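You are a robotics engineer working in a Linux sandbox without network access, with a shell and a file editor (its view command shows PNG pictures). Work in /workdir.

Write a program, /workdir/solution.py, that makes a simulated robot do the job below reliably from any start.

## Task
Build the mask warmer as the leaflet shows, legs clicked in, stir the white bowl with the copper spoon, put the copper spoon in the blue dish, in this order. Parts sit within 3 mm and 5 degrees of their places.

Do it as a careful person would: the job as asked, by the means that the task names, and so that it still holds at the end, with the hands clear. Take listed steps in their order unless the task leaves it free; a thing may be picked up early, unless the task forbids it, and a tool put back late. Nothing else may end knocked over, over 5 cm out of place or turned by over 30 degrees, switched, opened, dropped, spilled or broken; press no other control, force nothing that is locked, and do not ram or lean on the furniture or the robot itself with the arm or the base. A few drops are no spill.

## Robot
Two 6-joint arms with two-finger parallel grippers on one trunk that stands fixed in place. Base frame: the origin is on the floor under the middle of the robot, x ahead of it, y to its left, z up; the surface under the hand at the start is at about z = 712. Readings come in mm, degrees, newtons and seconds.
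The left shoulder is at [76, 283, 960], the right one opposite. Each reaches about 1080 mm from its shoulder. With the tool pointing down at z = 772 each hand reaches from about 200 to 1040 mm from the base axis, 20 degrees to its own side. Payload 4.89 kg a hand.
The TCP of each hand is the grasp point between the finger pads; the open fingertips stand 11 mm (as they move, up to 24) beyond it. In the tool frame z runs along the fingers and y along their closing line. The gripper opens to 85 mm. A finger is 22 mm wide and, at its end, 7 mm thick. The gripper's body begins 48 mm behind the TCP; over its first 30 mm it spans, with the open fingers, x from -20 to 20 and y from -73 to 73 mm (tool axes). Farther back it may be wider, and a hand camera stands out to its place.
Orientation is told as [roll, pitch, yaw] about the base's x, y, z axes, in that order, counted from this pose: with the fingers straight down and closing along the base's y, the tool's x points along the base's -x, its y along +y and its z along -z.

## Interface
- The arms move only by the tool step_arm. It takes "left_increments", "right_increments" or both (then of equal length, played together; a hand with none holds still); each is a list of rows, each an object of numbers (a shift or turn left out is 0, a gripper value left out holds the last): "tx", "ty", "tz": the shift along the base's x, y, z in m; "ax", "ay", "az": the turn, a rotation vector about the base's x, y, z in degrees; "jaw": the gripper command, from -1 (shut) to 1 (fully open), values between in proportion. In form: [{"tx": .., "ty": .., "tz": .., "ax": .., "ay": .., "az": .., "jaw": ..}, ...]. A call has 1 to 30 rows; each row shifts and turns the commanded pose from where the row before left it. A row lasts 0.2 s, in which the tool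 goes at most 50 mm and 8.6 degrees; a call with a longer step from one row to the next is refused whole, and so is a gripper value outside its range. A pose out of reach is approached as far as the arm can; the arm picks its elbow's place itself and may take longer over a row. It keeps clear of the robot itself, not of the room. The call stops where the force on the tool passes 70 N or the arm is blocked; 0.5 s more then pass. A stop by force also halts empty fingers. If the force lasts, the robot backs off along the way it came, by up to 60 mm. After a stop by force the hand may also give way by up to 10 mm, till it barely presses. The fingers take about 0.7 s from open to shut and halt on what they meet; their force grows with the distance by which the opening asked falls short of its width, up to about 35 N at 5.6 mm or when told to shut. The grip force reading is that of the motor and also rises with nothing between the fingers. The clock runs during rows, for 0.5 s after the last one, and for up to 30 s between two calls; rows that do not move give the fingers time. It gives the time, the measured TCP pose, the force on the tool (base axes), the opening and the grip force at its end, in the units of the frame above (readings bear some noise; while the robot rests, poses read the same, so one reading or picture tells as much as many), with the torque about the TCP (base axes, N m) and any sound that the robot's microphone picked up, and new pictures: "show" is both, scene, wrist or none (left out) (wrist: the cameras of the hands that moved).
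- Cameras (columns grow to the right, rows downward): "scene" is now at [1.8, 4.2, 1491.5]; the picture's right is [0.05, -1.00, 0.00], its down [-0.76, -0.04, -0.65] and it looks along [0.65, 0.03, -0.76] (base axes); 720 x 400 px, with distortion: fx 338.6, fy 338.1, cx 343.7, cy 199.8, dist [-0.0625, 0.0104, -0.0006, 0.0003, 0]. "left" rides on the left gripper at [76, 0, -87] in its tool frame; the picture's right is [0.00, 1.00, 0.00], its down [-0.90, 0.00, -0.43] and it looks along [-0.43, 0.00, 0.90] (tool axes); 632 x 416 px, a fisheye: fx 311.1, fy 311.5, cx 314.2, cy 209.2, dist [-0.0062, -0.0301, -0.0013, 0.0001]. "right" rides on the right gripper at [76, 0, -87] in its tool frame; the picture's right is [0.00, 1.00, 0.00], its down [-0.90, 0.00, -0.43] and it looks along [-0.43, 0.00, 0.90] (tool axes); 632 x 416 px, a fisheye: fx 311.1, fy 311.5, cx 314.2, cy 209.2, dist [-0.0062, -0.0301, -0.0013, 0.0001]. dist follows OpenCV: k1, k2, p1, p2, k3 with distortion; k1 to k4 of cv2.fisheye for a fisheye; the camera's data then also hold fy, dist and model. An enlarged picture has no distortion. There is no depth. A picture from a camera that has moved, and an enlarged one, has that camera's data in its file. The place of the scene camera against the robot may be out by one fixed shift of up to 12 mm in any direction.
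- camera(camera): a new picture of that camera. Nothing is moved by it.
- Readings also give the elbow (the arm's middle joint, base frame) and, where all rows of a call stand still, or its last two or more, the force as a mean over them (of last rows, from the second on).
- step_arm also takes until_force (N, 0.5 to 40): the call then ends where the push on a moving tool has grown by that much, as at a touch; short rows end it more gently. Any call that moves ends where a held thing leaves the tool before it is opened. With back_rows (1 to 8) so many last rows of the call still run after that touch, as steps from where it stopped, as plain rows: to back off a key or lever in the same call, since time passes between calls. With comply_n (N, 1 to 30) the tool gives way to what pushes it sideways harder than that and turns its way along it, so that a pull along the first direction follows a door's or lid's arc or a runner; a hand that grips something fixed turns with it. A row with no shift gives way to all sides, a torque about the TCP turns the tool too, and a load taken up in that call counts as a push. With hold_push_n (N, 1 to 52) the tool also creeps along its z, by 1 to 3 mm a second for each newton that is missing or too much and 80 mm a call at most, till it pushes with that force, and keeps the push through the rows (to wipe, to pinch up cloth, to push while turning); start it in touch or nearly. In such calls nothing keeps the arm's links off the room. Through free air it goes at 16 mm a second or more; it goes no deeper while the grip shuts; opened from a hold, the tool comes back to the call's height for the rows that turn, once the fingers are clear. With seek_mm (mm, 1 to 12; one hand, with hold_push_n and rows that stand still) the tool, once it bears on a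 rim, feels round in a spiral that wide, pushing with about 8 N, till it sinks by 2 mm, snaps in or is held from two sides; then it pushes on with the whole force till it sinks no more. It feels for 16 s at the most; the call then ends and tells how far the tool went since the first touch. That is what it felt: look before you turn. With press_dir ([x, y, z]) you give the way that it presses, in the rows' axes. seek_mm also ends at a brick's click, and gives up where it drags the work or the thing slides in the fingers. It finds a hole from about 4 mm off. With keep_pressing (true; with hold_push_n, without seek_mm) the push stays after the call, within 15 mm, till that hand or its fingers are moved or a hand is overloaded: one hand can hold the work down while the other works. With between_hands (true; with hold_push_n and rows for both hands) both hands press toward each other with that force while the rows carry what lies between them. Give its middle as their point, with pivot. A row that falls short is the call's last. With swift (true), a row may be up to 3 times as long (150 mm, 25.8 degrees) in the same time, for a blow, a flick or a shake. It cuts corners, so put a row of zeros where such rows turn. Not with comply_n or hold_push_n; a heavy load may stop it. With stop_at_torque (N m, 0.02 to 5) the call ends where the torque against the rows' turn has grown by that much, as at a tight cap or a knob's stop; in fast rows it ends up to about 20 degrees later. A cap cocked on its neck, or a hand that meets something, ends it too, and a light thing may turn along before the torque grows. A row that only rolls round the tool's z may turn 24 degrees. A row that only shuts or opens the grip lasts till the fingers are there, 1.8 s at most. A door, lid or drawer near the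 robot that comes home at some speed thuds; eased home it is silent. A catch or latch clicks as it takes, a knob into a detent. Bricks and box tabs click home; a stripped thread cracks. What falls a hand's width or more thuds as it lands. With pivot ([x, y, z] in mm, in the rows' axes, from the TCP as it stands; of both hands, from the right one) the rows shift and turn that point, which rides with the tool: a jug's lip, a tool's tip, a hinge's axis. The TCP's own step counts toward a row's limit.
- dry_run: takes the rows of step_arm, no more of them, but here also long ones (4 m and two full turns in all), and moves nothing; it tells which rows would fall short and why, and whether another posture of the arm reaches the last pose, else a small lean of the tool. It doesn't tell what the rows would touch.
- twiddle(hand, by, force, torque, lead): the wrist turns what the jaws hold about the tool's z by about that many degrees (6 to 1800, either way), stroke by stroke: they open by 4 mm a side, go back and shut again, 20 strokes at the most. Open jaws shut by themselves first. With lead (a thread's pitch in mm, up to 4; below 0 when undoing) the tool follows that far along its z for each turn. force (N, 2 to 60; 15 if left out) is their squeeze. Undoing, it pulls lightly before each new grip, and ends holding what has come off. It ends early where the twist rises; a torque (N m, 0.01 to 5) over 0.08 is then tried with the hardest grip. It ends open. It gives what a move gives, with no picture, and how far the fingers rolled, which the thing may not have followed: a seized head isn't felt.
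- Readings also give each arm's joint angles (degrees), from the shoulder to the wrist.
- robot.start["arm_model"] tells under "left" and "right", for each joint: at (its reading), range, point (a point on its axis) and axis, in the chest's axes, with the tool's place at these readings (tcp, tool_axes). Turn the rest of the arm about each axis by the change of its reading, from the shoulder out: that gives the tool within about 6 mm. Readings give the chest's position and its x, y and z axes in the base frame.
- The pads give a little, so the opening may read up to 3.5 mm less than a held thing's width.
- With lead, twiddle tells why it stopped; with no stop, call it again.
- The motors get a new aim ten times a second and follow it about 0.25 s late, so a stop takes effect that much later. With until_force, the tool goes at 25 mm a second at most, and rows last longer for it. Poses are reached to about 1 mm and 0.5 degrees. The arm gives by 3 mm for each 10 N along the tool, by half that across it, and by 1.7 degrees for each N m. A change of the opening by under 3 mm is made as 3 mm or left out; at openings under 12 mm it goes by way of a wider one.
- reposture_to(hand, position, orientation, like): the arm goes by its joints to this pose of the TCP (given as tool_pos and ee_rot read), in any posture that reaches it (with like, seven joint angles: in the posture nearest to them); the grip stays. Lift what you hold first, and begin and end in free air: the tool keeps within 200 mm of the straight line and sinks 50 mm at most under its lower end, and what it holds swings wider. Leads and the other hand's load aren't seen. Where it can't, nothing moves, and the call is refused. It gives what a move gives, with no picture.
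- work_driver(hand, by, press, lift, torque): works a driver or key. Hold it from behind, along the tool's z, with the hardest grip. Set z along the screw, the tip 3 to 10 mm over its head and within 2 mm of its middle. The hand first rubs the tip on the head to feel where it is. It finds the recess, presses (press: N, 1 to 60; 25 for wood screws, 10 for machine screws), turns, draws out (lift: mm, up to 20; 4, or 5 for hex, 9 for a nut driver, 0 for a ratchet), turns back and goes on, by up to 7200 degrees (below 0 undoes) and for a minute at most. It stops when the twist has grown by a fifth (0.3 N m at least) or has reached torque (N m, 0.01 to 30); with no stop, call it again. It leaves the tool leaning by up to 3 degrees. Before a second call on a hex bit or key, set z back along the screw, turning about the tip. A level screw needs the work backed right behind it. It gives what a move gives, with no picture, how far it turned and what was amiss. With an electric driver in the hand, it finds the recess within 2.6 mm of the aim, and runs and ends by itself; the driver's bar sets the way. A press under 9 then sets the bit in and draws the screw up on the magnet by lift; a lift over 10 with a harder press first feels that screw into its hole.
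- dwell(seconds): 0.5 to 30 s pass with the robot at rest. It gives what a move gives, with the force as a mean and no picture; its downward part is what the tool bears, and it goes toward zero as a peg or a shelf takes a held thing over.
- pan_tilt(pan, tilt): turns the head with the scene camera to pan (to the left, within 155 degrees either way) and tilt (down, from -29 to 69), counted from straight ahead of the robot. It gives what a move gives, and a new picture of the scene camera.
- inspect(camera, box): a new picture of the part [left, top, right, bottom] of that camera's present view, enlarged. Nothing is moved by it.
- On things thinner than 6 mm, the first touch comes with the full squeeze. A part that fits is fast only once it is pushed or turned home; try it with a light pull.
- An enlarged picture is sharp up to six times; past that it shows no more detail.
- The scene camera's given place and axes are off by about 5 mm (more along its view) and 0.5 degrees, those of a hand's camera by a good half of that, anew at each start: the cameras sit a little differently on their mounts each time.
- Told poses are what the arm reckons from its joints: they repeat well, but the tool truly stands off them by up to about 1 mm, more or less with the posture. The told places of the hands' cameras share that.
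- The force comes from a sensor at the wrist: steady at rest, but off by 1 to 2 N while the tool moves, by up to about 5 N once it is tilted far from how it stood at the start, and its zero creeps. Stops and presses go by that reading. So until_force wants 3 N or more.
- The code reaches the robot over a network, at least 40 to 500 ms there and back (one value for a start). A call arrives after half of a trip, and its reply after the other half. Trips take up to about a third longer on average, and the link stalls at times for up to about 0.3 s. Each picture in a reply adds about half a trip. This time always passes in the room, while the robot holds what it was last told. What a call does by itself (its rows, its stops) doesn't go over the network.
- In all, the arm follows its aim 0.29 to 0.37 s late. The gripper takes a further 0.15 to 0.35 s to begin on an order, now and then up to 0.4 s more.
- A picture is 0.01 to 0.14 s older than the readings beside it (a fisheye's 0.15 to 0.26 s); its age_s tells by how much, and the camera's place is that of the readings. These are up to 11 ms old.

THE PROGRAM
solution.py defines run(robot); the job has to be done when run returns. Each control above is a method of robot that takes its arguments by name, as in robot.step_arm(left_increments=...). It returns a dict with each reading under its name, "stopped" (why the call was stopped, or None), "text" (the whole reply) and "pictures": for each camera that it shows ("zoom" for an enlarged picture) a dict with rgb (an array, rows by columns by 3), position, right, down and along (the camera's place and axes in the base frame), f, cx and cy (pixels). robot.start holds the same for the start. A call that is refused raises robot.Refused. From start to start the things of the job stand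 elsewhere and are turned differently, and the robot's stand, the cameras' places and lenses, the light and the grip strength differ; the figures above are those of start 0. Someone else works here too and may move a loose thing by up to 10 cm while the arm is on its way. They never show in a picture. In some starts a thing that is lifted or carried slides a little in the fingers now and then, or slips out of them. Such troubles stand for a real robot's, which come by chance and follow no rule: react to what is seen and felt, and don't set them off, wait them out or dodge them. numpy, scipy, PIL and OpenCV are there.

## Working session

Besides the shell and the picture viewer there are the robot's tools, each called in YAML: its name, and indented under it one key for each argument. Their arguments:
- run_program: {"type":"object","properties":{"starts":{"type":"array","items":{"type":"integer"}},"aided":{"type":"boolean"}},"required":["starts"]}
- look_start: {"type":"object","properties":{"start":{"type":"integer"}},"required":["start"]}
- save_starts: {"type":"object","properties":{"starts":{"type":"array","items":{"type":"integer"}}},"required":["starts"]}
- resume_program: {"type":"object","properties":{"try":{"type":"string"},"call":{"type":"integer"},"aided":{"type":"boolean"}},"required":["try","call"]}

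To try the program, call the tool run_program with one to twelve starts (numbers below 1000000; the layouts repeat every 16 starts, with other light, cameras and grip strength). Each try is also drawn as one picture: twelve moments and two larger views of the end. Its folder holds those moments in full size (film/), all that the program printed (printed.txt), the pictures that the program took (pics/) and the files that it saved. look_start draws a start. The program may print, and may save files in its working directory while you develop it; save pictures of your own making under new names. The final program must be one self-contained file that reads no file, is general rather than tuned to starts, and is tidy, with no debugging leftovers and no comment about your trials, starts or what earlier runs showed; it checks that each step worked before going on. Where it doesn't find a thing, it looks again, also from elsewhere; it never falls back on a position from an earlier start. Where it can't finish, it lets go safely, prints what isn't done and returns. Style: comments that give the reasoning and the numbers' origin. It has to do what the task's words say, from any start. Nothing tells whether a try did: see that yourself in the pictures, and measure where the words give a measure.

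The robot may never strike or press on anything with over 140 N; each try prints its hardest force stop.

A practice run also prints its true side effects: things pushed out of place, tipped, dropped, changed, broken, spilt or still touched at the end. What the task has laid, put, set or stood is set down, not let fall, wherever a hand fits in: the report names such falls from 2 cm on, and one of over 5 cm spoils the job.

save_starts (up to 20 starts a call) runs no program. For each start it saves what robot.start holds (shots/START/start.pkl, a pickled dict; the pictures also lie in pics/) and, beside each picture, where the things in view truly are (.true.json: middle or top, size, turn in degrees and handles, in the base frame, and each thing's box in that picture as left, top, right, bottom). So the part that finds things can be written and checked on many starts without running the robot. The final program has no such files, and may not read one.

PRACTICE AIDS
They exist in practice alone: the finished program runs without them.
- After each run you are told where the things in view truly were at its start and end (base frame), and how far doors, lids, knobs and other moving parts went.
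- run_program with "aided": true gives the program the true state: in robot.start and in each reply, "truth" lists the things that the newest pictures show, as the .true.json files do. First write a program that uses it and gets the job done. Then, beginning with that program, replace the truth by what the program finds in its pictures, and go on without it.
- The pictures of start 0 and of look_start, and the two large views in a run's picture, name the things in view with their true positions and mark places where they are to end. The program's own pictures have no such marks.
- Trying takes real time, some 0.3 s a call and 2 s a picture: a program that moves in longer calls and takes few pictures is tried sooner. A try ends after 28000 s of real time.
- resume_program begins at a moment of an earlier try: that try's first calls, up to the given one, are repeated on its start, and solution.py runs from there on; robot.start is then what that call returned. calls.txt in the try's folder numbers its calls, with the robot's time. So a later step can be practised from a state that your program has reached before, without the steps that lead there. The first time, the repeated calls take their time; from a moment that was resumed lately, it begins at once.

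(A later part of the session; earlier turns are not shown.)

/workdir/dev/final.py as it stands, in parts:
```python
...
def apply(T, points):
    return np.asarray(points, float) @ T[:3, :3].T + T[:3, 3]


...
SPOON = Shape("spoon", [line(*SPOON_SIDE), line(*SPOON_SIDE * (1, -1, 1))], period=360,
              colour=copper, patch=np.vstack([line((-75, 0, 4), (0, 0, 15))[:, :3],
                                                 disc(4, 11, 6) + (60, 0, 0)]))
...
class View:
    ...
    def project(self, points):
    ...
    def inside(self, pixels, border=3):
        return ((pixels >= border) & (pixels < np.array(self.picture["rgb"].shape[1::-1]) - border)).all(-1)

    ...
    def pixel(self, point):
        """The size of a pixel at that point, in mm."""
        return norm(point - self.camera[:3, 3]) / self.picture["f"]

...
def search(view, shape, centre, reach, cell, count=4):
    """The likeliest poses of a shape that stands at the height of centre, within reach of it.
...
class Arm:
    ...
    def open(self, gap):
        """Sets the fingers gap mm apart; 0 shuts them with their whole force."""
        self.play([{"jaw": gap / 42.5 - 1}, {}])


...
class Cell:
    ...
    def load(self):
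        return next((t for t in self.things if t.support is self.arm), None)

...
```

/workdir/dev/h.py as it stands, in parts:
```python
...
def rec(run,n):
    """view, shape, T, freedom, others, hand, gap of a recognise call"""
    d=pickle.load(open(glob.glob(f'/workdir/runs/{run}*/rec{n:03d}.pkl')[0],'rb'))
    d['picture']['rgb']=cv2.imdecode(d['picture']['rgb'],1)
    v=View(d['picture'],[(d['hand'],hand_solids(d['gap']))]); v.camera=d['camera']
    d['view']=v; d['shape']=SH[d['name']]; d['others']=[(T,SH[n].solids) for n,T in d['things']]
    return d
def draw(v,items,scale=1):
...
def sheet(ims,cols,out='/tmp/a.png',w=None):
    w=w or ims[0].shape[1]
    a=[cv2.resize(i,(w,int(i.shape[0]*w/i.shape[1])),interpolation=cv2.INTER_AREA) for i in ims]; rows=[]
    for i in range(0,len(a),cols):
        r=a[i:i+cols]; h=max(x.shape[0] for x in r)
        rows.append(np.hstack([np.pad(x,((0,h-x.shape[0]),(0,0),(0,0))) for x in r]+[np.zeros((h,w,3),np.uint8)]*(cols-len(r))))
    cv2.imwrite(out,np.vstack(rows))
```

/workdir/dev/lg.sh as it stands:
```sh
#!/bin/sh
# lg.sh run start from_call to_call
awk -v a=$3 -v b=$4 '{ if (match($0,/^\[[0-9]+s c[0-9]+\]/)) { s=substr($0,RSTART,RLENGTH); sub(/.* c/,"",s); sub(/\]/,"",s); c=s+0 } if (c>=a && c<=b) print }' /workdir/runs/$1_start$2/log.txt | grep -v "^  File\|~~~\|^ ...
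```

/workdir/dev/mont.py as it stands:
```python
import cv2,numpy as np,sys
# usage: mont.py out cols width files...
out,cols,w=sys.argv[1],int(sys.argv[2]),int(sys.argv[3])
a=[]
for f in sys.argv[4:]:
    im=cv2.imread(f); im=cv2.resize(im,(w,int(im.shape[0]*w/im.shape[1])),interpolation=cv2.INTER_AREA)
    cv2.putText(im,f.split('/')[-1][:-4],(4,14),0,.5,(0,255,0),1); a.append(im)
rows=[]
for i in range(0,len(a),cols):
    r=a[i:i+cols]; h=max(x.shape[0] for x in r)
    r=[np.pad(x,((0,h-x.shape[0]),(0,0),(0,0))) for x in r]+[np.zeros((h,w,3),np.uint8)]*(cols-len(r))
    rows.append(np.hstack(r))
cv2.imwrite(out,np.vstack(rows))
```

```bash
cd /workdir/dev; for s in 41 42 43 45 46 47 49 51 52 54; do echo "== $s"; grep -h "check_load spoon\|check_seated spoon\|specks\|in hand spoon" ../runs/038_start$s/log.txt | sed 's/  */ /g' | grep -v "check_load spoon ok" | cut -c1-140; done
```

```text
== 41
 in hand spoon [-0.2 -1. 4.8] [ 0.6 -2.6 -0.1] w 12.1
 in hand spoon [ 0.1 0.4 -1.2] [-0.5 1.1 0. ] w 12.1
 in hand spoon [ 1. 1. -0.5] [-2. -0.1 0.1] w 12.1
 specks [0.273, 0.0]
 in hand spoon [ 1.7 -1.7 -1.4] [-5.5 0.6 -1.1] w 11.6
 in hand spoon [-0.1 -0.3 0.4] [0. 0.1 0.3] w 11.6
[503s c256] #74 check_seated spoon ok (320.9,-245.8,716.7 y141.4 t8.9) d=[-0.2 0.4 -0. ] r=[ 1.4 0.5 -0.2] ag=0.90/115 col=0.53
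== 42
 in hand spoon [ 0.1 -0.4 0.8] [-0.2 0.1 -0.4] w 12.1
 in hand spoon [ 1.3 -2.1 -2.8] [ 1.5 -0.1 -0.3] w 12.1
 in hand spoon [-0.2 -0.2 -0.3] [-1.3 -0.7 0.5] w 12.1
 specks [0.27, 0.0]
 in hand spoon [1.3 1.6 0.1] [-2. 0.2 -0.4] w 12.1
[622s c267] #79 check_seated spoon ok (433.4,-329.8,715.4 y-42.4 t4.8) d=[-0.2 0.1 0. ] r=[-0.6 0.1 -0. ] ag=0.90/126 col=0.69
== 43
 in hand spoon [-0.2 -0.2 2.9] [4.4 1.3 1.1] w 12.2
 in hand spoon [ 0.5 0.5 -0.7] [-3. -1.4 -0. ] w 12.2
 in hand spoon [-0.1 0.1 -0.7] [-0. -0.2 0.1] w 12.2
 specks [0.266, 0.0]
 in hand spoon [ 0.2 -0.3 -4.7] [-1.2 -3.1 -1. ] w 12.2
 in hand spoon [-0.7 0. 4.9] [ 0.5 3.3 -0.3] w 12.2
 in hand spoon [-0.1 -0.1 -0.8] [ 0.3 -1.1 -0. ] w 12.2
[541s c255] #76 check_seated spoon ok (487.5,-208.8,719.3 y135.9 t7.8) d=[ 0.3 0.2 -0.2] r=[ 1.2 -1.5 -0.2] ag=0.91/116 col=0.51
== 45
 in hand spoon [ 0.2 0.4 -1.2] [ 2.1 0.9 -1.1] w 12.0
 in hand spoon [-0.4 0.1 2.4] [-0.2 1.8 2.8] w 12.0
 in hand spoon [-0.4 -0.5 -0.1] [ 2.6 -0.1 -0.8] w 12.0
 specks [0.272, 0.0]
 in hand spoon [0.3 0.4 0.1] [-2. 0.3 0.6] w 12.0
[697s c314] #85 check_seated spoon ok (499.3,-290.1,720.8 y-50.3 t22.3) d=[ 0.6 -0.3 0.8] r=[ 0.1 -1.5 -0.4] ag=0.92/91 col=0.00
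 in hand spoon [0.4 0.5 1.8] [-1.7 2.2 -0.7] w 12.4
 in hand spoon [ 0.6 0.5 -0.5] [-1.8 0.2 1. ] w 12.4
[752s c349] #96 check_seated spoon ok (500.0,-293.6,719.0 y-52.1 t19.6) d=[-0.3 -0.2 0.9] r=[-1.8 0.7 0.3] ag=0.90/92 col=0.00
 in hand spoon [1.2 1.3 2.4] [-2.6 2.8 -0. ] w 12.4
 in hand spoon [-0.1 -0.1 -0.4] [-0.3 -0.4 -0. ] w 12.4
[819s c393] #110 check_seated spoon ok (497.5,-294.7,719.8 y-53.1 t21.3) d=[-0.6 -0.2 1.4] r=[-1.7 2.1 0.7] ag=0.90/91 col=0.00
== 46
 in hand spoon [-0.3 0.5 1.2] [-0.8 -0.5 -0.3] w 11.5
 in hand spoon [-1.3 -0.9 -1.8] [3.1 0.5 1. ] w 11.5
 in hand spoon [-0.3 -0.5 -0.4] [ 2.8 0.3 -2.3] w 11.5
 specks [0.258, 0.0]
 in hand spoon [-0.3 0.5 3.5] [0.1 2.5 0.6] w 11.5
[539s c268] #75 check_seated spoon ok (552.0,-243.7,717.3 y-41.2 t7.8) d=[ 0.2 -0.1 0.2] r=[0.7 0. 0. ] ag=0.91/132 col=0.61
== 47
 in hand spoon [ 0.7 -0.1 0.9] [1. 1.8 0.8] w 12.0
 in hand spoon [0.8 0.6 0.4] [-3. -1.2 -1.7] w 12.0
 in hand spoon [-0.6 0.5 0.2] [-0.8 -0.7 -0. ] w 12.0
 specks [0.265, 0.0]
 in hand spoon [0.1 0.1 0.5] [-0.5 0.9 -0.1] w 12.0
[594s c253] #72 check_seated spoon ok (419.4,-205.9,719.0 y125.2 t7.1) d=[-0.3 0.1 0.9] r=[-0.3 1.1 0. ] ag=0.92/132 col=0.49
== 49
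 in hand spoon [-0.7 -1.7 -0.2] [ 0.9 -1. -1.1] w 12.0
 in hand spoon [-0.8 0.1 2.2] [-0.3 1.1 -0.5] w 12.0
 in hand spoon [-0.4 -0.5 0. ] [1.1 0.4 0. ] w 12.0
 specks [0.26, 0.0]
 in hand spoon [0.3 1.1 0.9] [-2.4 0.8 1.8] w 12.0
[600s c270] #85 check_seated spoon ok (554.0,-189.0,715.8 y-42.7 t9.3) d=[0.1 0.1 0.1] r=[ 0.7 -0.7 0.1] ag=0.88/128 col=0.47
== 51
 in hand spoon [ 0.3 -1. 1.6] [ 3.3 1.1 -2. ] w 12.0
 in hand spoon [-1.6 -0.1 -0.1] [-1. -1. 0.7] w 12.0
 in hand spoon [-0. -0.2 -0.1] [ 0.8 -0.1 -0.6] w 12.0
 specks [0.27, 0.0]
 in hand spoon [-0.2 0.1 -0.1] [ 0.3 0.3 -0.1] w 12.0
[547s c252] #72 check_seated spoon ok (542.9,-254.3,719.3 y-33.4 t5.4) d=[-0.1 0.3 1.1] r=[ 1. 0.2 -0.1] ag=0.95/132 col=0.61
== 52
 in hand spoon [0.6 1. 1.9] [-1.9 1.6 -0.4] w 12.1
 in hand spoon [ 1.2 -0.6 -0.6] [ 0.6 0.1 -0.2] w 12.1
 in hand spoon [ 0.7 1.4 -0.4] [-3.8 -0.9 0.3] w 11.5
 specks [0.266, 0.0]
 in hand spoon [0.1 0.4 1.5] [1.5 0.4 0. ] w 11.5
[544s c258] #73 check_seated spoon ok (488.3,-181.0,717.9 y137.6 t12.7) d=[ 0.1 -0.1 0.7] r=[-0.8 -0.3 0. ] ag=0.90/124 col=0.45
 in hand spoon [1.4 0.6 2.4] [-4.3 0.5 -0.7] w 11.5
 in hand spoon [1.2 0.2 3.5] [-3.7 -2.2 -1.1] w 11.5
 in hand spoon [ 0.7 -0.3 2.7] [-0.2 -1.8 -0. ] w 11.5
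 in hand spoon [ 1.4 -0.2 0.8] [-0.7 -0.7 -0.2] w 11.5
 in hand spoon [-0.3 -0.1 2.5] [ 0.4 0.9 -0.4] w 12.1
 in hand spoon [-0.4 -0.2 0.1] [ 6.6 -0.2 1.8] w 12.1
 in hand spoon [-0.3 0. 0.4] [1.4 0.2 0.2] w 12.1
[664s c326] #95 check_seated spoon ok (488.8,-184.4,719.3 y137.2 t7.5) d=[0.1 0. 0.1] r=[ 0.4 -0.2 -0. ] ag=0.91/132 col=0.45
== 54
 in hand spoon [-0.6 0.5 1. ] [ 0.1 0.9 -0.5] w 12.0
 in hand spoon [-0.1 -0.9 -0.6] [ 4.5 -0.2 2.3] w 12.0
 in hand spoon [0.7 0.3 0. ] [-3.2 -0.7 -0.3] w 12.0
 specks [0.258, 0.0]
 in hand spoon [-0.1 0.2 0.8] [ 0.6 0.2 -0.1] w 12.0
[665s c276] #82 check_seated spoon ok (359.4,-247.6,709.1 y138.3 t16.2) d=[-0.9 1. 0.5] r=[-0.9 -1.3 0.1] ag=0.96/80 col=0.16
 in hand spoon [-0.3 -0.7 1.8] [-0.1 0.1 0.6] w 12.0
 in hand spoon [-0.1 0.2 0.2] [0.2 0.1 0.1] w 12.0
[714s c302] #90 check_seated spoon ok (363.5,-251.1,714.5 y136.3 t9.7) d=[-0.5 0.4 0.5] r=[ 1.6 1.2 -0.2] ag=0.88/104 col=0.58
```

```bash
cd /workdir/dev; ./lg.sh 038 44 72 100 200 | cut -c1-260 | head -40; echo; ./lg.sh 038 46 28 34 300; echo; ./lg.sh 038 50 216 238 170; echo; ./lg.sh 038 54 88 104 200; grep -n "^ *7[5-9]" ../runs/038_start44/calls.txt | cut -c1-200
```

```text
[148s c72] #21 confirm leg ok (844.7,265.6,721.5 y63.0 t0.0) d=[-0.2 0.2 0. ] r=[0. 0. 0.] ag=0.90/94 col=1.00
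[154s c74] lower (False, ([-0.3, -0.3, -0.3]), [0.6, 0.1, -0.2], '')
[154s c75] #22 confirm leg ok (844.6,265.3,721.5 y63.0 t0.0) d=[-0.1 -0.3 0. ] r=[0. 0. 0.] ag=0.99/94 col=1.00
[156s c76] [844.4, 265.3, 787.7] w 13.6 g 21.4 F [0.6, -0.1, -0.4] []
[159s c78] #23 check_load leg ok (846.2,264.7,748.7 y63.0 t1.3) d=[ 0.1 0. -0. ] r=[-0. -0. -0.] ag=1.00/38 col=1.00
 in hand leg [ 1.8 -0.9 -2.8] [ 0.4 -1.2 0. ] w 13.6
[159s c78] plan ('leg', 'pick', ([ -2., 696., 4.]), 'lean', 0, 'place', ([-15., 758., 1.]))
[164s c79] [841.9, 78.7, 896.9] w 0.0 g 18.1 F [0.6, 0.3, -0.1] ['heard: thud', 'stopped in row 13 (left hand): the held thing left the tool; the commanded pose is now the measured one']
[164s c79] TROUBLE stopped in row 13 (left hand): the held thing left the tool; the commanded pose is now the measured one
Trouble (click in leg 1): stopped in row 13 (left hand): the held thing left the tool; the commanded pose is now the measured one
[165s c80] [841.9, 78.7, 897.2] w 0.0 g 17.9 F [0.7, 0.4, -0.5] []
[173s c85] #24 spot leg block ok (878.1,332.2,712.5 y63.0 t0.0) d=[1.3 0.2 0. ] r=[ 0. 0. -0.6] ag=1.00/146 col=1.00
[173s c86] #25 confirm leg ok (867.6,310.2,721.5 y63.0 t0.0) d=[0.9 0.3 0. ] r=[ 0. 0. -0.] ag=0.98/96 col=1.00
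[173s c86] plan ('leg', 'pick', ([ 2., 707., -14.]), 'lean', 0, 'place', ([-15., 751., -14.]))
[179s c89] #26 confirm leg ok (867.6,309.7,721.5 y63.0 t0.0) d=[-0.1 -0.6 0. ] r=[ 0. 0. -0.] ag=0.99/95 col=1.00
[185s c91] lower (False, ([ 0. , -0.1, -0.2]), [-0.3, -0.2, 0.4], '')
[185s c92] #27 confirm leg ok (867.6,309.3,721.5 y63.0 t0.0) d=[ 0. -0.3 0. ] r=[ 0. 0. -0.] ag=0.99/95 col=1.00
[187s c93] [867.6, 309.6, 787.8] w 14.0 g 22.0 F [0.0, 0.1, 0.3] []
[190s c95] #28 check_load leg ok (867.4,309.2,752.0 y63.0 t1.1) d=[ 0.2 0.1 -0.4] r=[0.2 0.1 0. ] ag=0.98/59 col=1.00
 in hand leg [-0.2 -0.4 0.3] [-1. -0.2 -0. ] w 14.0
[190s c95] plan ('leg', 'pick', ([ 2., 711., -14.]), 'lean', 0, 'place', ([-15., 752., 0.]))
[196s c97] #29 confirm base ok (768.6,65.4,712.5 y45.3 t0.0) d=[-0.1 -0.1 0. ] r=[ 0. 0. -0.] ag=0.97/243 col=1.00
[196s c98] #30 check_load leg ok (843.1,66.2,816.0 y60.6 t0.4) d=[ 0. -0. -0.1] r=[ 0. 0. -0.] ag=0.97/60 col=1.00
 in hand leg [0.2 0.1 0.1] [-0.1 -0. -0. ] w 14.0
[200s c99] line_up [-0.2 0.4 16.6]
[203s c100] lower (True, ([ 0.2, -0.1, 4.1]), [0.4, 0.3, 0.7], '(842.1,66.1,723.1 y60.1 t0.2)')

[66s c29] lower (False, ([-0. , -0.4, 0.9]), [-0.3, -0.3, 0.8], '')
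[66s c30] #7 confirm cup ok (607.1,62.1,712.7 y0.0 t0.0) d=[-0. 0. 0.] r=[0. 0. 0.] ag=0.99/198 col=0.78
[69s c31] [607.2, 61.8, 751.0] w 46.7 g 40.3 F [-0.4, 0.2, 3.3] []
[72s c32] [606.7, 60.6, 780.7] w 36.0 g 0.1 F [0.0, 0.2, 0.1] ['stopped in row 10 (left hand): the held thing left the tool; the commanded pose is now the measured one']
[72s c32] TROUBLE stopped in row 10 (left hand): the held thing left the tool; the commanded pose is now the measured one
Trouble (set the cup in the base): stopped in row 10 (left hand): the held thing left the tool; the commanded pose is now the measured one
[73s c33] [606.7, 60.6, 780.7] w 0.0 g 32.1 F [0.1, 0.0, 0.1] []

[476s c216] #62 spot dish ok (372.2,-306.8,711.7 y140.5 t0.0) d=[ 0.4 -1.5 0. ] r=[ 0. 0. -0.7] ag=0.57/176 col=0.81
[485s c219] #63 spot spoon NO (756.6,180.6,711.7 y32.4 t0.0) d=[-0.6 -1.5 0. ] r=[0. 0. 0.5] ag=0.49/83 col=0.00
[485s c219] #64 spot spoon ok (783.0,140.5,711.7 y28.0 t0.0) d=[0.1 2.6 0. ] r=[0. 0. 1.7] ag=0.51/80 col=0.00
[485s c219] TROUBLE there is no room to handle the spoon
[499s c222] lower (False, ([ 0.3, -0.1, -1.1]), [0.5, 0.8, 0.5], '')
[503s c223] lower (False, ([-0.3, 0.2, 0.6]), [0.4, 0.4, 0.4], '')
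[509s c226] #65 spot spoon NO (725.3,171.0,711.7 y43.0 t0.0) d=[-2.4 0.7 0. ] r=[ 0. 0. -0.2] ag=0.34/90 col=0.43
[509s c226] #66 spot spoon NO (751.9,198.6,711.7 y45.6 t0.0) d=[-1.4 -0.2 0. ] r=[0. 0. 0.5] ag=0.29/112 col=0.43
[509s c226] #67 spot spoon NO (783.0,214.4,711.7 y-158.6 t0.0) d=[-1.6 -0. 0. ] r=[0. 0. 0.3] ag=0.11/132 col=0.51
[509s c226] #68 spot spoon NO (784.9,176.4,711.7 y130.0 t0.0) d=[-1.2 -1. 0. ] r=[ 0. 0. -1.6] ag=0.13/94 col=0.62
[514s c228] #69 spot spoon ok (677.5,188.2,711.7 y40.2 t0.0) d=[-0.5 0.2 0. ] r=[ 0. 0. -0.9] ag=0.52/132 col=0.45
[514s c228] plan ('spoon', 'pick', ([-21., 487., 59.]), 'lean', 24, 'place', ([-61., 551., 20.]))
[522s c231] #70 confirm spoon NO (677.0,189.6,711.7 y41.0 t0.0) d=[-0.5 1.4 0. ] r=[0. 0. 0.7] ag=0.25/132 col=0.31
[522s c231] TROUBLE the spoon is no longer there
Trouble (stir the bowl): the spoon is no longer there
[533s c235] #71 spot dish ok (372.1,-306.7,711.7 y140.5 t0.0) d=[-0.1 -1.3 0. ] r=[ 0. 0. -0.7] ag=0.56/176 col=0.81
[542s c238] #72 spot spoon ok (664.6,178.2,711.7 y46.7 t0.0) d=[-0.1 1.3 0. ] r=[ 0. 0. -0.3] ag=0.64/132 col=0.35
[542s c238] TROUBLE there is no room to handle the spoon
[542s c238] TROUBLE there is no room behind the spoon
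Trouble (stir the bowl): there is no room behind the spoon

[197s c88] #29 check_load leg ok (690.4,168.5,745.8 y59.2 t2.1) d=[ 0.1 0. -0.2] r=[ 0.1 0. -0. ] ag=1.00/62 col=1.00
 in hand leg [ 0.4 -0.5 -2.8] [-1.5 1.7 0. ] w 13.9
[197s c88] plan ('leg', 'pick', ([-10., 573., -5.]), 'lean', 0, 'place', ([-24., 700., -5.]))
[203s c90] #30 confirm base ok (661.7,-40.5,712.1 y45.0 t0.0) d=[-0.5 0.6 0. ] r=[ 0. 0. -0.1] ag=0.85/244 col=1.00
[203s c91] #31 check_load leg ok (736.3,-41.9,777.9 y45.3 t0.3) d=[ 0. -0. -0.1] r=[ 0. 0. -0.] ag=0.95/61 col=1.00
 in hand leg [ 0.1 -0.5 0.2] [ 0.1 -0.2 -0. ] w 13.9
[207s c92] line_up [ 0.4 0.4 15.7]
[210s c93] lower (True, ([ 0.1, 0.2, 11. ]), [-0.3, 0.0, 0.3], '(735.8,-39.9,729.6 y44.7 t0.4)')
[212s c94] [735.7, -37.9, 800.1] w 13.9 g 28.0 F [0.2, 1.2, 11.4] []
[231s c96] [734.5, -38.0, 798.7] w 13.7 g 27.6 F [0.5, 0.2, 6.1] ['the left tool went since the first touch: [-0.3, -0.3, -1.5]']
[233s c97] TROUBLE the leg did not click
Trouble (click in leg 1): the leg did not click
[235s c98] [734.1, -37.9, 798.7] w 13.7 g 27.8 F [1.6, 0.1, 2.8] []
[238s c99] plan ('leg', 'pick', ([-24., 710., -5.]), 'lean', 2, 'place', ([-24., 700., -6.]))
[240s c101] #32 confirm base ok (661.7,-40.5,712.1 y45.0 t0.0) d=[-0.1 0.1 0. ] r=[ 0. 0. -0.] ag=0.81/246 col=1.00
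[240s c102] #33 check_load leg ok (729.8,-37.3,781.3 y45.0 t7.2) d=[ 0. -0. -0.1] r=[ 0.1 0.1 -0. ] ag=1.00/63 col=1.00
 in hand leg [-6.1 3.7 3.4] [-0. 7.4 -0. ] w 13.7
[244s c104] #34 confirm base ok (661.9,-40.7,712.1 y45.1 t0.0) d=[ 0.2 -0.3 0. ] r=[0. 0. 0.1] ag=0.85/229 col=1.00
75:75 154.5 s inspect
76:76 156.3 s step_arm
77:77 159.1 s step_arm
78:78 159.3 s inspect
79:79 163.5 s step_arm
```

```bash
cd /workdir/dev; cat > t8.py <<'EOF'
exec(open('h.py').read())
ims=[]
for run,n in [('038_start45',62),('038_start45',72),('038_start45',73),('038_start45',87),('038_start45',88),('038_start45',80),('038_start50',64),('038_start50',72)]:
    d=rec(run,n); v=d['view']
    im=draw(v,[(SPOON,d['F'],d['others'])],2)
    px=v.project(apply(d['F'],SPOON.points))*2; x0,y0=np.maximum(px.min(0)-30,0).astype(int); x1,y1=(px.max(0)+30).astype(int)
    c=im[y0:y1,x0:x1]
    if c.shape[0]>c.shape[1]: c=np.rot90(c).copy()
    ims.append(c); print(v.picture['rgb'].shape, v.pixel(d['F'][:3,3]))
sheet(ims,2,w=780)
EOF
python t8.py
```

```text
(416, 632, 3) 0.9754989082154233
(416, 632, 3) 0.6417212662813895
(416, 632, 3) 0.5843789413877141
(632, 632, 3) 0.41157927717419157
(416, 632, 3) 0.6423746239205125
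(416, 632, 3) 0.5777019198140884
(416, 632, 3) 0.9494260324204535
(416, 632, 3) 0.9324839051082844
```

View /tmp/a.png

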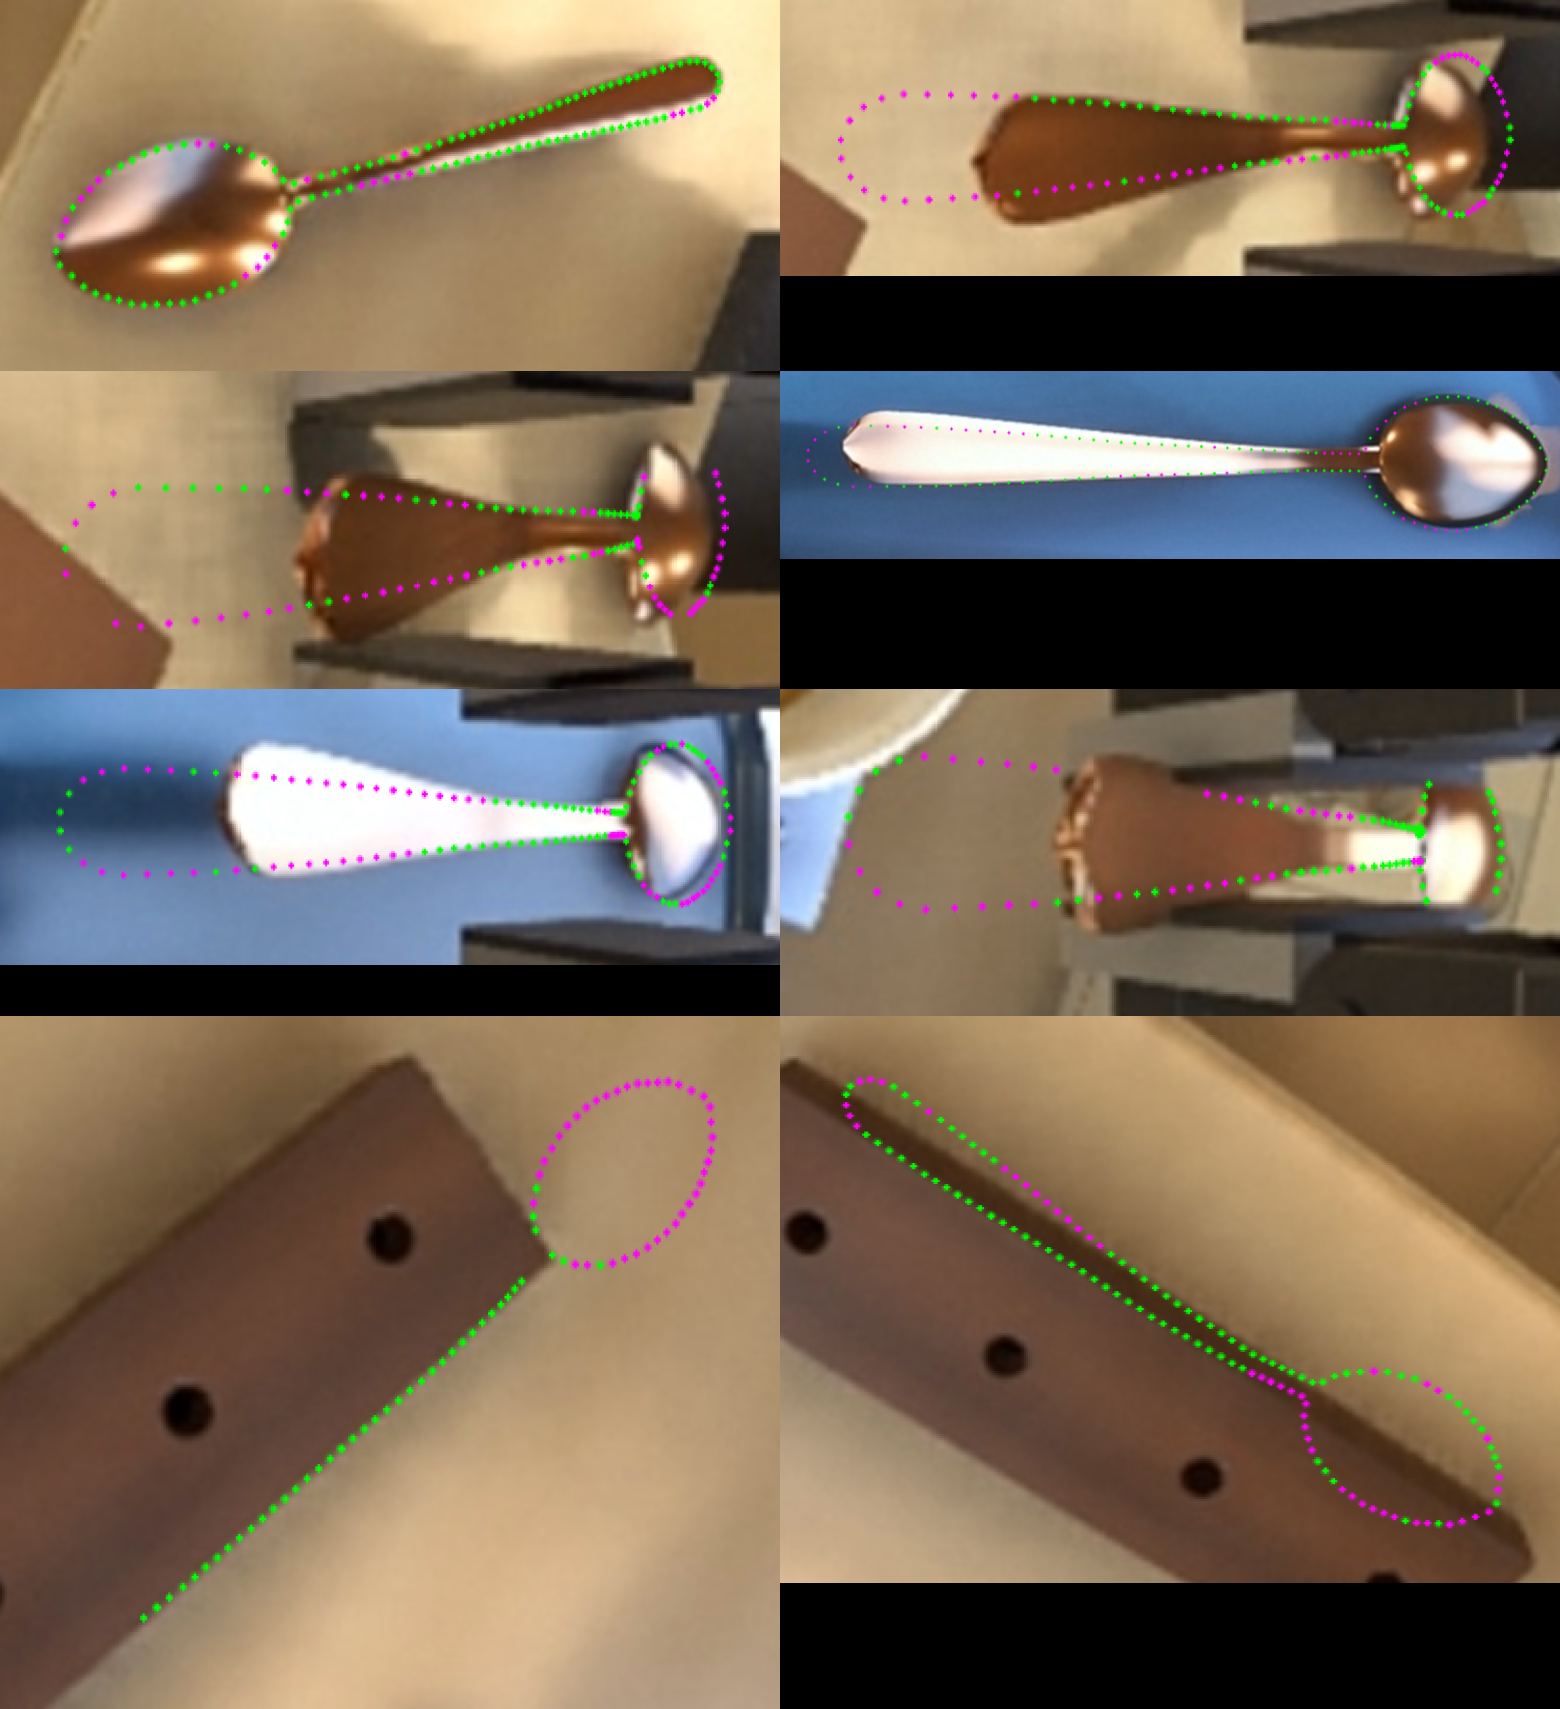

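```bash
cd /workdir/dev; ./lg.sh 038 44 145 166 150 | grep "#\|TROU" | head -30; ls ../runs/038_start44/pics | tail -30 | tr '\n' ' '; ls ../runs/038_start44/film; cat > st.py <<'EOF'
import re,glob,collections,sys,numpy as np
D=collections.defaultdict(list)
for f in glob.glob(f'/workdir/runs/{sys.argv[1]}_*/log.txt'):
    for l in open(f):
        m=re.search(r'#(\d+) (\w+) ([a-z ]+?) (ok|NO) .*ag=([\d.]+)/(\d+) col=([\d.]+)',l)
        if m and m[4]=='ok': D[m[2],m[3]].append((float(m[5]),int(m[6]),float(m[7]),f.split('start')[1][:-8]+'#'+m[1]))
for k in sorted(D):
    v=sorted(D[k]); print(k,len(v),'med',np.median([x[0] for x in v]),np.median([x[1] for x in v]),'low',' '.join(f'{a}/{b}/{c}@{d}' for a,b,c,d in v[:4]))
EOF
python st.py 038
```

```text
[288s c145] #44 check_load leg ok (767.9,139.2,778.0 y45.9 t0.2) d=[ 0. -0. -0.1] r=[ 0. 0. -0.] ag=1.00/58 col=1.00
[309s c155] #45 spot leg ok (846.7,64.8,712.5 y0.0 t0.0) d=[-0. -0.4 0. ] r=[0. 0. 0.] ag=1.00/34 col=1.00
[314s c158] #46 confirm leg ok (846.8,64.8,712.5 y0.0 t0.0) d=[ 0.1 -0.1 0. ] r=[0. 0. 0.] ag=1.00/31 col=1.00
[320s c161] #47 confirm leg ok (846.8,64.8,712.5 y0.0 t0.0) d=[0. 0. 0.] r=[0. 0. 0.] ag=1.00/30 col=1.00
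[325s c164] #48 check_load leg NO (849.7,63.9,743.6 y0.0 t3.2) d=[-1.1 0.2 -0.6] r=[0.3 1.2 0. ] ag=0.73/11 col=1.00
[325s c164] TROUBLE the leg is not in the fingers as it was taken
145_zoom.json 145_zoom.png 148_zoom.json 148_zoom.png 151_left.json 151_left.png 152_zoom.json 152_zoom.png 163_left.json 163_left.png 164_zoom.json 164_zoom.png 168_zoom.json 168_zoom.png 171_zoom.json 171_zoom.png 174_zoom.json 174_zoom.png 177_left.json 177_left.png 178_zoom.json 178_zoom.png 189_zoom.json 189_zoom.png 192_zoom.json 192_zoom.png 195_zoom.json 195_zoom.png 199_zoom.json 199_zoom.png 00_0s.png
01_27s.png
02_46s.png
03_72s.png
04_101s.png
05_132s.png
06_156s.png
07_196s.png
08_244s.png
09_304s.png
10_358s.png
11_432s.png
('calibrate', 'base') 36 med 0.87 355.0 low 0.8/355/1.0@42#3 0.81/355/1.0@42#2 0.81/355/1.0@42#4 0.81/355/1.0@43#2
('check_load', 'bowl') 22 med 0.875 176.5 low 0.76/178/0.66@54#67 0.77/172/0.38@42#64 0.77/176/0.45@41#57 0.79/182/0.38@43#57
('check_load', 'candle') 24 med 0.96 103.5 low 0.91/104/0.0@46#18 0.92/104/0.87@47#15 0.92/105/0.29@44#15 0.93/98/0.23@42#22
('check_load', 'cup') 25 med 0.97 179.0 low 0.89/177/0.68@41#8 0.89/180/0.69@45#8 0.9/188/0.66@52#8 0.91/185/0.73@51#8
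('check_load', 'leg') 97 med 0.98 45.0 low 0.88/43/1.0@50#25 0.92/36/1.0@52#30 0.95/37/1.0@41#44 0.95/37/1.0@52#32
('check_load', 'plate') 24 med 0.92 307.0 low 0.85/295/1.0@43#52 0.85/310/1.0@42#59 0.87/316/1.0@52#53 0.87/318/1.0@52#52
('check_load', 'spoon') 56 med 0.81 95.0 low 0.55/96/0.06@45#84 0.55/98/0.08@45#95 0.57/95/0.73@45#78 0.61/96/0.43@45#80
('check_seated', 'bowl') 20 med 0.905 258.0 low 0.79/258/0.8@41#60 0.8/258/0.8@41#75 0.83/257/0.67@45#60 0.87/257/0.68@43#60
('check_seated', 'candle') 12 med 0.98 88.0 low 0.97/88/0.0@44#18 0.97/90/0.0@47#18 0.97/90/0.0@50#18 0.97/90/1.0@41#18
('check_seated', 'cup') 12 med 1.0 153.5 low 0.99/153/0.41@42#12 0.99/154/0.42@51#11 1.0/153/0.42@44#11 1.0/153/0.42@49#11
('check_seated', 'plate') 11 med 0.88 478.0 low 0.8/484/1.0@42#60 0.81/477/1.0@54#63 0.85/474/1.0@43#53 0.85/476/1.0@52#54
('check_seated', 'spoon') 14 med 0.905 120.0 low 0.88/104/0.58@54#90 0.88/128/0.47@49#85 0.9/91/0.0@45#110 0.9/92/0.0@45#96
('confirm', 'base') 72 med 0.93 222.0 low 0.8/79/0.8@49#51 0.8/271/0.81@43#9 0.81/246/1.0@54#32 0.85/229/1.0@54#34
('confirm', 'bowl') 42 med 0.76 217.0 low 0.54/186/0.61@47#56 0.54/252/1.0@41#66 0.54/252/1.0@41#68 0.54/252/1.0@47#66
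('confirm', 'candle') 24 med 0.98 122.0 low 0.89/122/1.0@51#14 0.95/122/1.0@45#13 0.96/121/1.0@45#14 0.96/122/0.23@49#13
('confirm', 'cup') 38 med 0.97 198.0 low 0.91/198/0.76@49#7 0.91/199/0.63@54#12 0.93/199/0.78@41#7 0.94/199/0.78@50#7
('confirm', 'dish') 20 med 0.735 94.5 low 0.54/98/0.02@52#93 0.56/97/0.0@52#81 0.57/98/0.02@52#91 0.6/88/0.86@45#108
('confirm', 'leg') 146 med 0.98 95.0 low 0.84/95/1.0@54#53 0.85/93/1.0@54#46 0.86/95/1.0@54#39 0.87/94/1.0@54#45
('confirm', 'plate') 33 med 0.88 336.0 low 0.65/198/1.0@51#58 0.74/337/1.0@43#49 0.75/185/1.0@42#65 0.77/186/1.0@45#58
('confirm', 'spoon') 44 med 0.7 127.0 low 0.51/132/0.0@45#105 0.52/132/0.0@45#91 0.52/132/0.88@45#76 0.53/132/0.8@45#72
('spot', 'base') 12 med 0.89 355.0 low 0.73/355/1.0@54#1 0.82/355/1.0@45#1 0.83/355/1.0@49#1 0.83/355/1.0@52#1
('spot', 'bowl') 11 med 0.8 256.0 low 0.52/252/0.51@41#54 0.67/250/0.53@47#54 0.68/250/0.63@50#55 0.8/256/0.2@54#64
('spot', 'candle') 13 med 0.98 123.0 low 0.94/124/1.0@49#12 0.95/123/0.97@47#12 0.96/123/1.0@41#12 0.97/123/1.0@45#12
('spot', 'cup') 14 med 0.98 201.0 low 0.55/201/0.71@42#5 0.55/203/0.71@54#11 0.97/201/0.71@52#5 0.97/202/0.81@51#5
('spot', 'dish') 30 med 0.7 176.0 low 0.52/176/0.46@45#112 0.52/176/1.0@42#68 0.52/176/1.0@51#61 0.53/176/0.73@52#84
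('spot', 'leg') 1 med 1.0 34.0 low 1.0/34/1.0@44#45
('spot', 'leg block') 48 med 0.96 153.5 low 0.62/149/1.0@49#26 0.67/162/1.0@43#19 0.68/146/1.0@50#26 0.68/154/1.0@49#19
('spot', 'plate') 11 med 0.86 508.0 low 0.81/508/1.0@42#54 0.83/508/1.0@41#47 0.83/508/1.0@54#57 0.84/508/1.0@43#47
('spot', 'spoon') 24 med 0.8 132.0 low 0.51/80/0.0@50#64 0.52/132/0.45@50#69 0.54/132/0.41@50#78 0.58/132/0.1@45#114
```

```bash
cd /workdir/dev; cat > ov.py <<'EOF'
exec(open('/workdir/dev/h.py').read())
ims=[]
for a in sys.argv[3:]:
    run,s,n=a.split(':'); d=rec(f'{run}_start{s}',int(n)); v=d['view']
    k=2
    im=draw(v,[(d['shape'],d['F'],d['others'])],k)
    px=v.project(apply(d['F'],d['shape'].points))*k; px=px[v.inside(px/k,0)]; c=(px.min(0)+px.max(0))/2; h=np.ptp(px,axis=0).max()/2+25
    x0,y0=np.maximum(c-h,0).astype(int); x1,y1=(c+h).astype(int)
    im=im[y0:y1,x0:x1].copy(); ims.append(im)
sheet(ims,int(sys.argv[1]),w=int(sys.argv[2]))
EOF
python ov.py 3 520 038:41:54 038:41:66 038:42:68 038:42:5 038:54:11 038:49:26; cp /tmp/a.png /tmp/b.png; python - <<'EOF'
import cv2,numpy as np
a=cv2.imread('/workdir/runs/038_start44/pics/163_left.png'); b=cv2.imread('/workdir/runs/038_start44/pics/164_zoom.png'); print(a.shape,b.shape)
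cv2.imwrite('/tmp/c.png',np.hstack([cv2.resize(a,None,fx=1.52,fy=1.52)[:632],b[:632]]))
EOF
```

```text
(416, 632, 3) (632, 632, 3)
```

View /tmp/b.png

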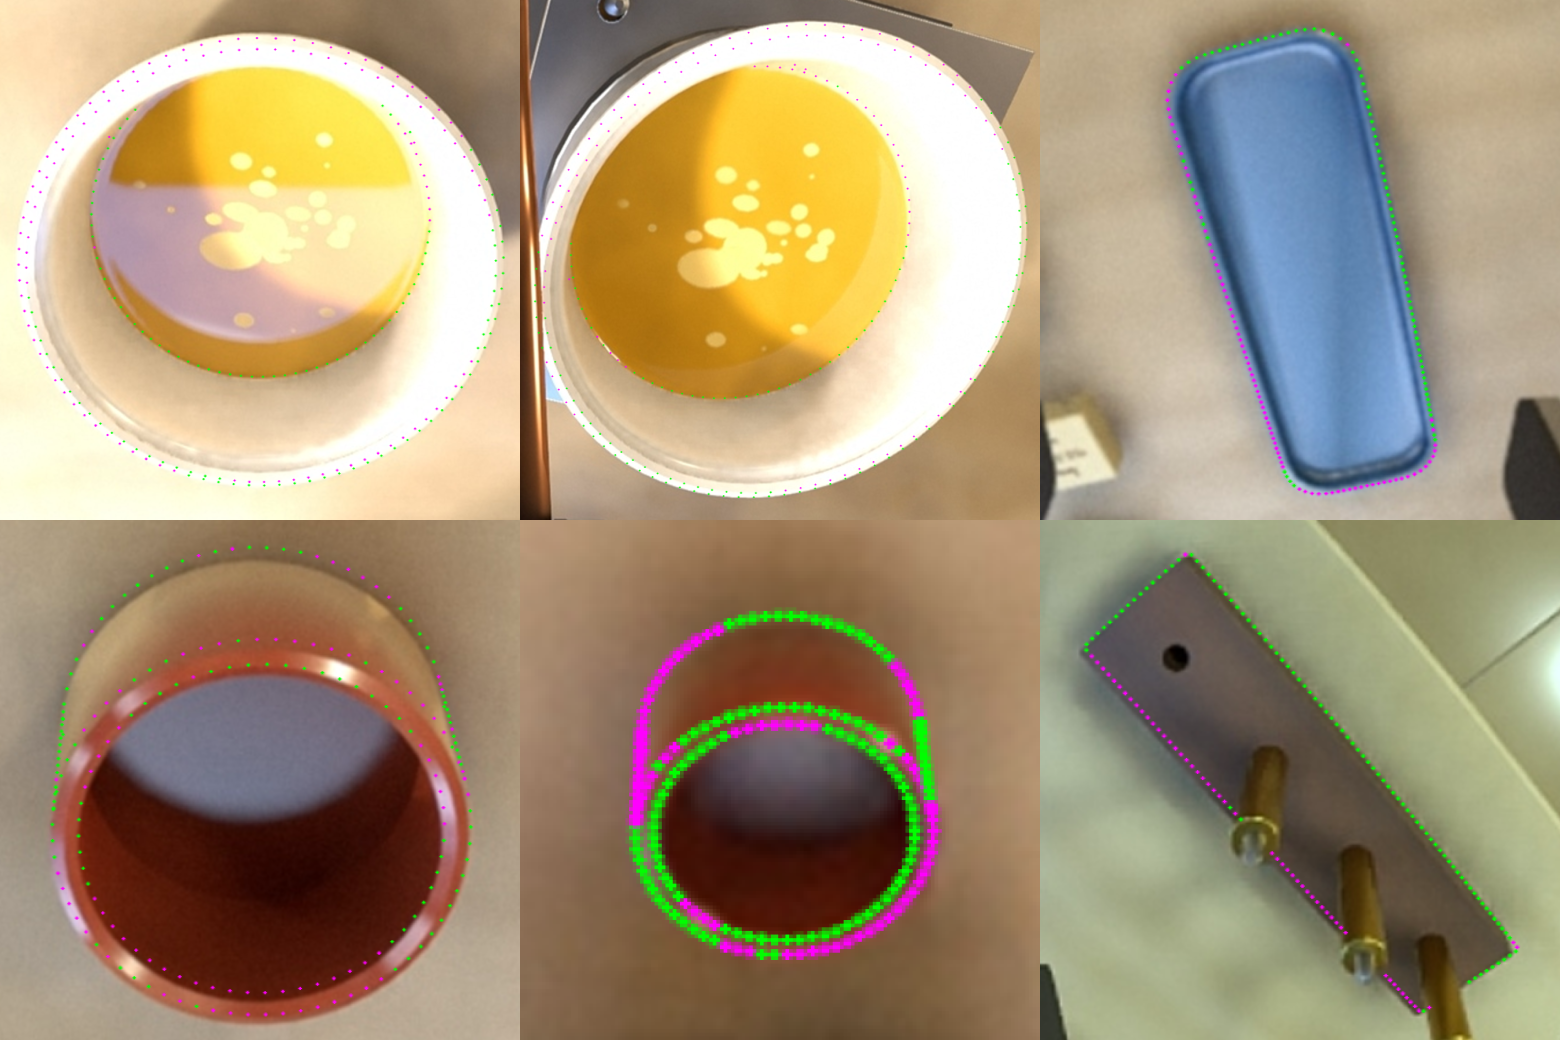

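View /tmp/c.png

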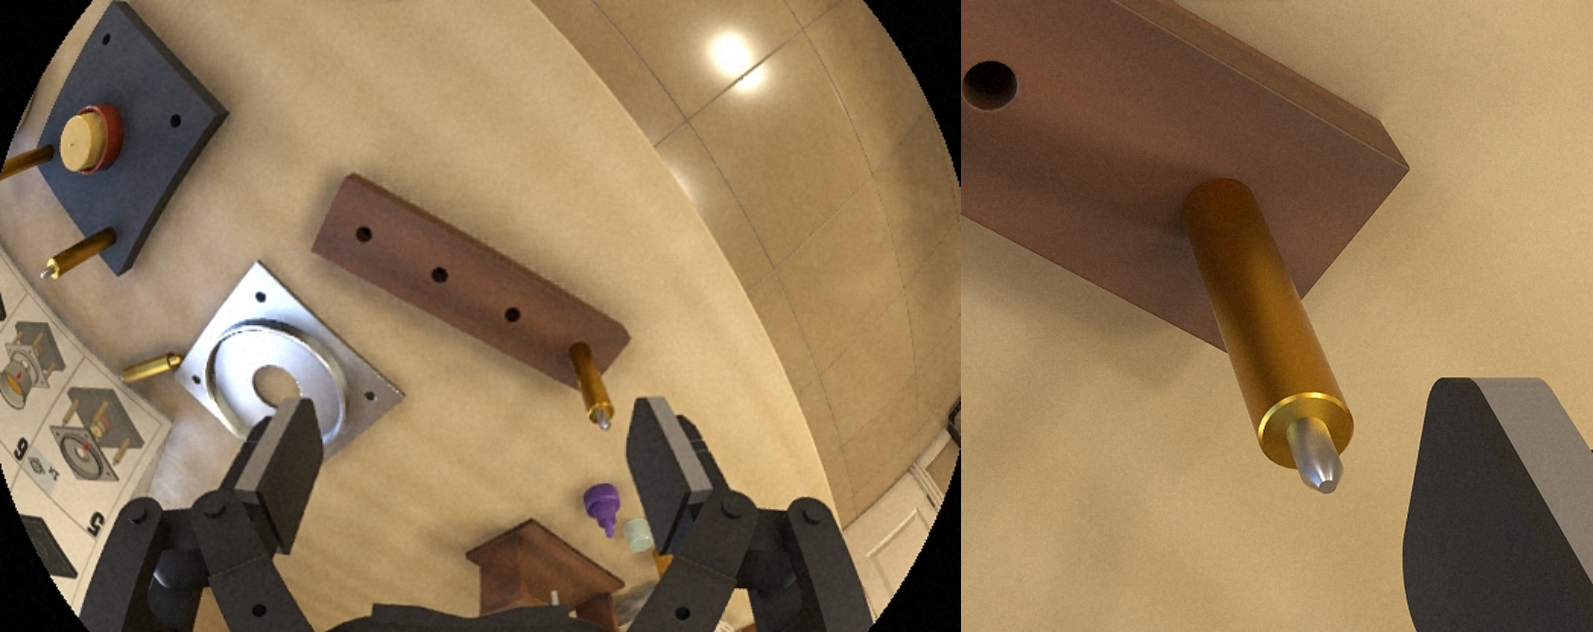

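```bash
cd /workdir/dev; python - <<'EOF'
import json,glob
d=json.load(open(glob.glob('/workdir/shots/12/pics/*scene*.true.json')[0]))
for t in (d if isinstance(d,list) else d.get('things',d)):
    if any(k in str(t) for k in ('leaflet','brass leg','warmer base','warming','blue dish','spoon','candle')): print(str(t)[:260])
EOF
python mont.py /tmp/a.png 2 780 ../runs/038_start44/film/07_196s.png ../runs/038_start44/pics/177_left.png; ls ../runs/036_start36/film
```

```text
{'name': 'red candle cup', 'centre': [538.0, 78.0, 727.0], 'size': [48.0, 48.0, 30.0], 'yaw': 156.0, 'tilt': 0, 'foot_top_z': [712.0, 742.0], 'box': [323, 215, 341, 236]}
{'name': 'beeswax candle', 'centre': [586.0, -28.0, 732.0], 'size': [38.0, 37.0, 40.0], 'yaw': -114.0, 'tilt': 0, 'foot_top_z': [712.0, 752.0], 'box': [365, 203, 380, 223]}
{'name': 'warming plate', 'centre': [965.0, 187.0, 721.0], 'size': [140.0, 140.0, 18.0], 'yaw': -45.0, 'tilt': 0, 'foot_top_z': [712.0, 730.0], 'box': [284, 110, 341, 146]}
{'name': 'brass leg', 'centre': [912.0, 399.0, 765.0], 'size': [14.0, 14.0, 89.0], 'yaw': -27.0, 'tilt': 0, 'foot_top_z': [721.0, 810.0], 'box': [242, 111, 250, 132]}
{'name': 'brass leg', 'centre': [889.0, 355.0, 765.0], 'size': [14.0, 14.0, 89.0], 'yaw': -27.0, 'tilt': 0, 'foot_top_z': [721.0, 810.0], 'box': [254, 115, 262, 136]}
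{'name': 'brass leg', 'centre': [866.0, 310.0, 765.0], 'size': [14.0, 14.0, 89.0], 'yaw': -27.0, 'tilt': 0, 'foot_top_z': [721.0, 810.0], 'box': [265, 121, 274, 142]}
{'name': 'brass leg', 'centre': [843.0, 266.0, 765.0], 'size': [14.0, 14.0, 89.0], 'yaw': -27.0, 'tilt': 0, 'foot_top_z': [721.0, 810.0], 'box': [278, 126, 285, 147]}
{'name': 'copper spoon', 'centre': [668.0, 204.0, 720.0], 'size': [175.0, 33.0, 16.0], 'yaw': -110.0, 'tilt': 0, 'foot_top_z': [712.0, 728.0], 'box': [268, 181, 321, 201]}
{'name': 'blue dish', 'top': [486.0, -115.0, 715.0], 'size': [200.0, 62.0], 'yaw': -47.0}
{'name': 'blue dish', 'centre': [486.0, -115.0, 719.0], 'size': [215.0, 75.0, 14.0], 'yaw': -47.0, 'tilt': 0, 'foot_top_z': [712.0, 726.0], 'box': [367, 221, 441, 281]}
00_0s.png
01_28s.png
02_49s.png
03_75s.png
04_99s.png
05_131s.png
06_161s.png
07_201s.png
08_253s.png
09_315s.png
10_373s.png
11_456s.png
```

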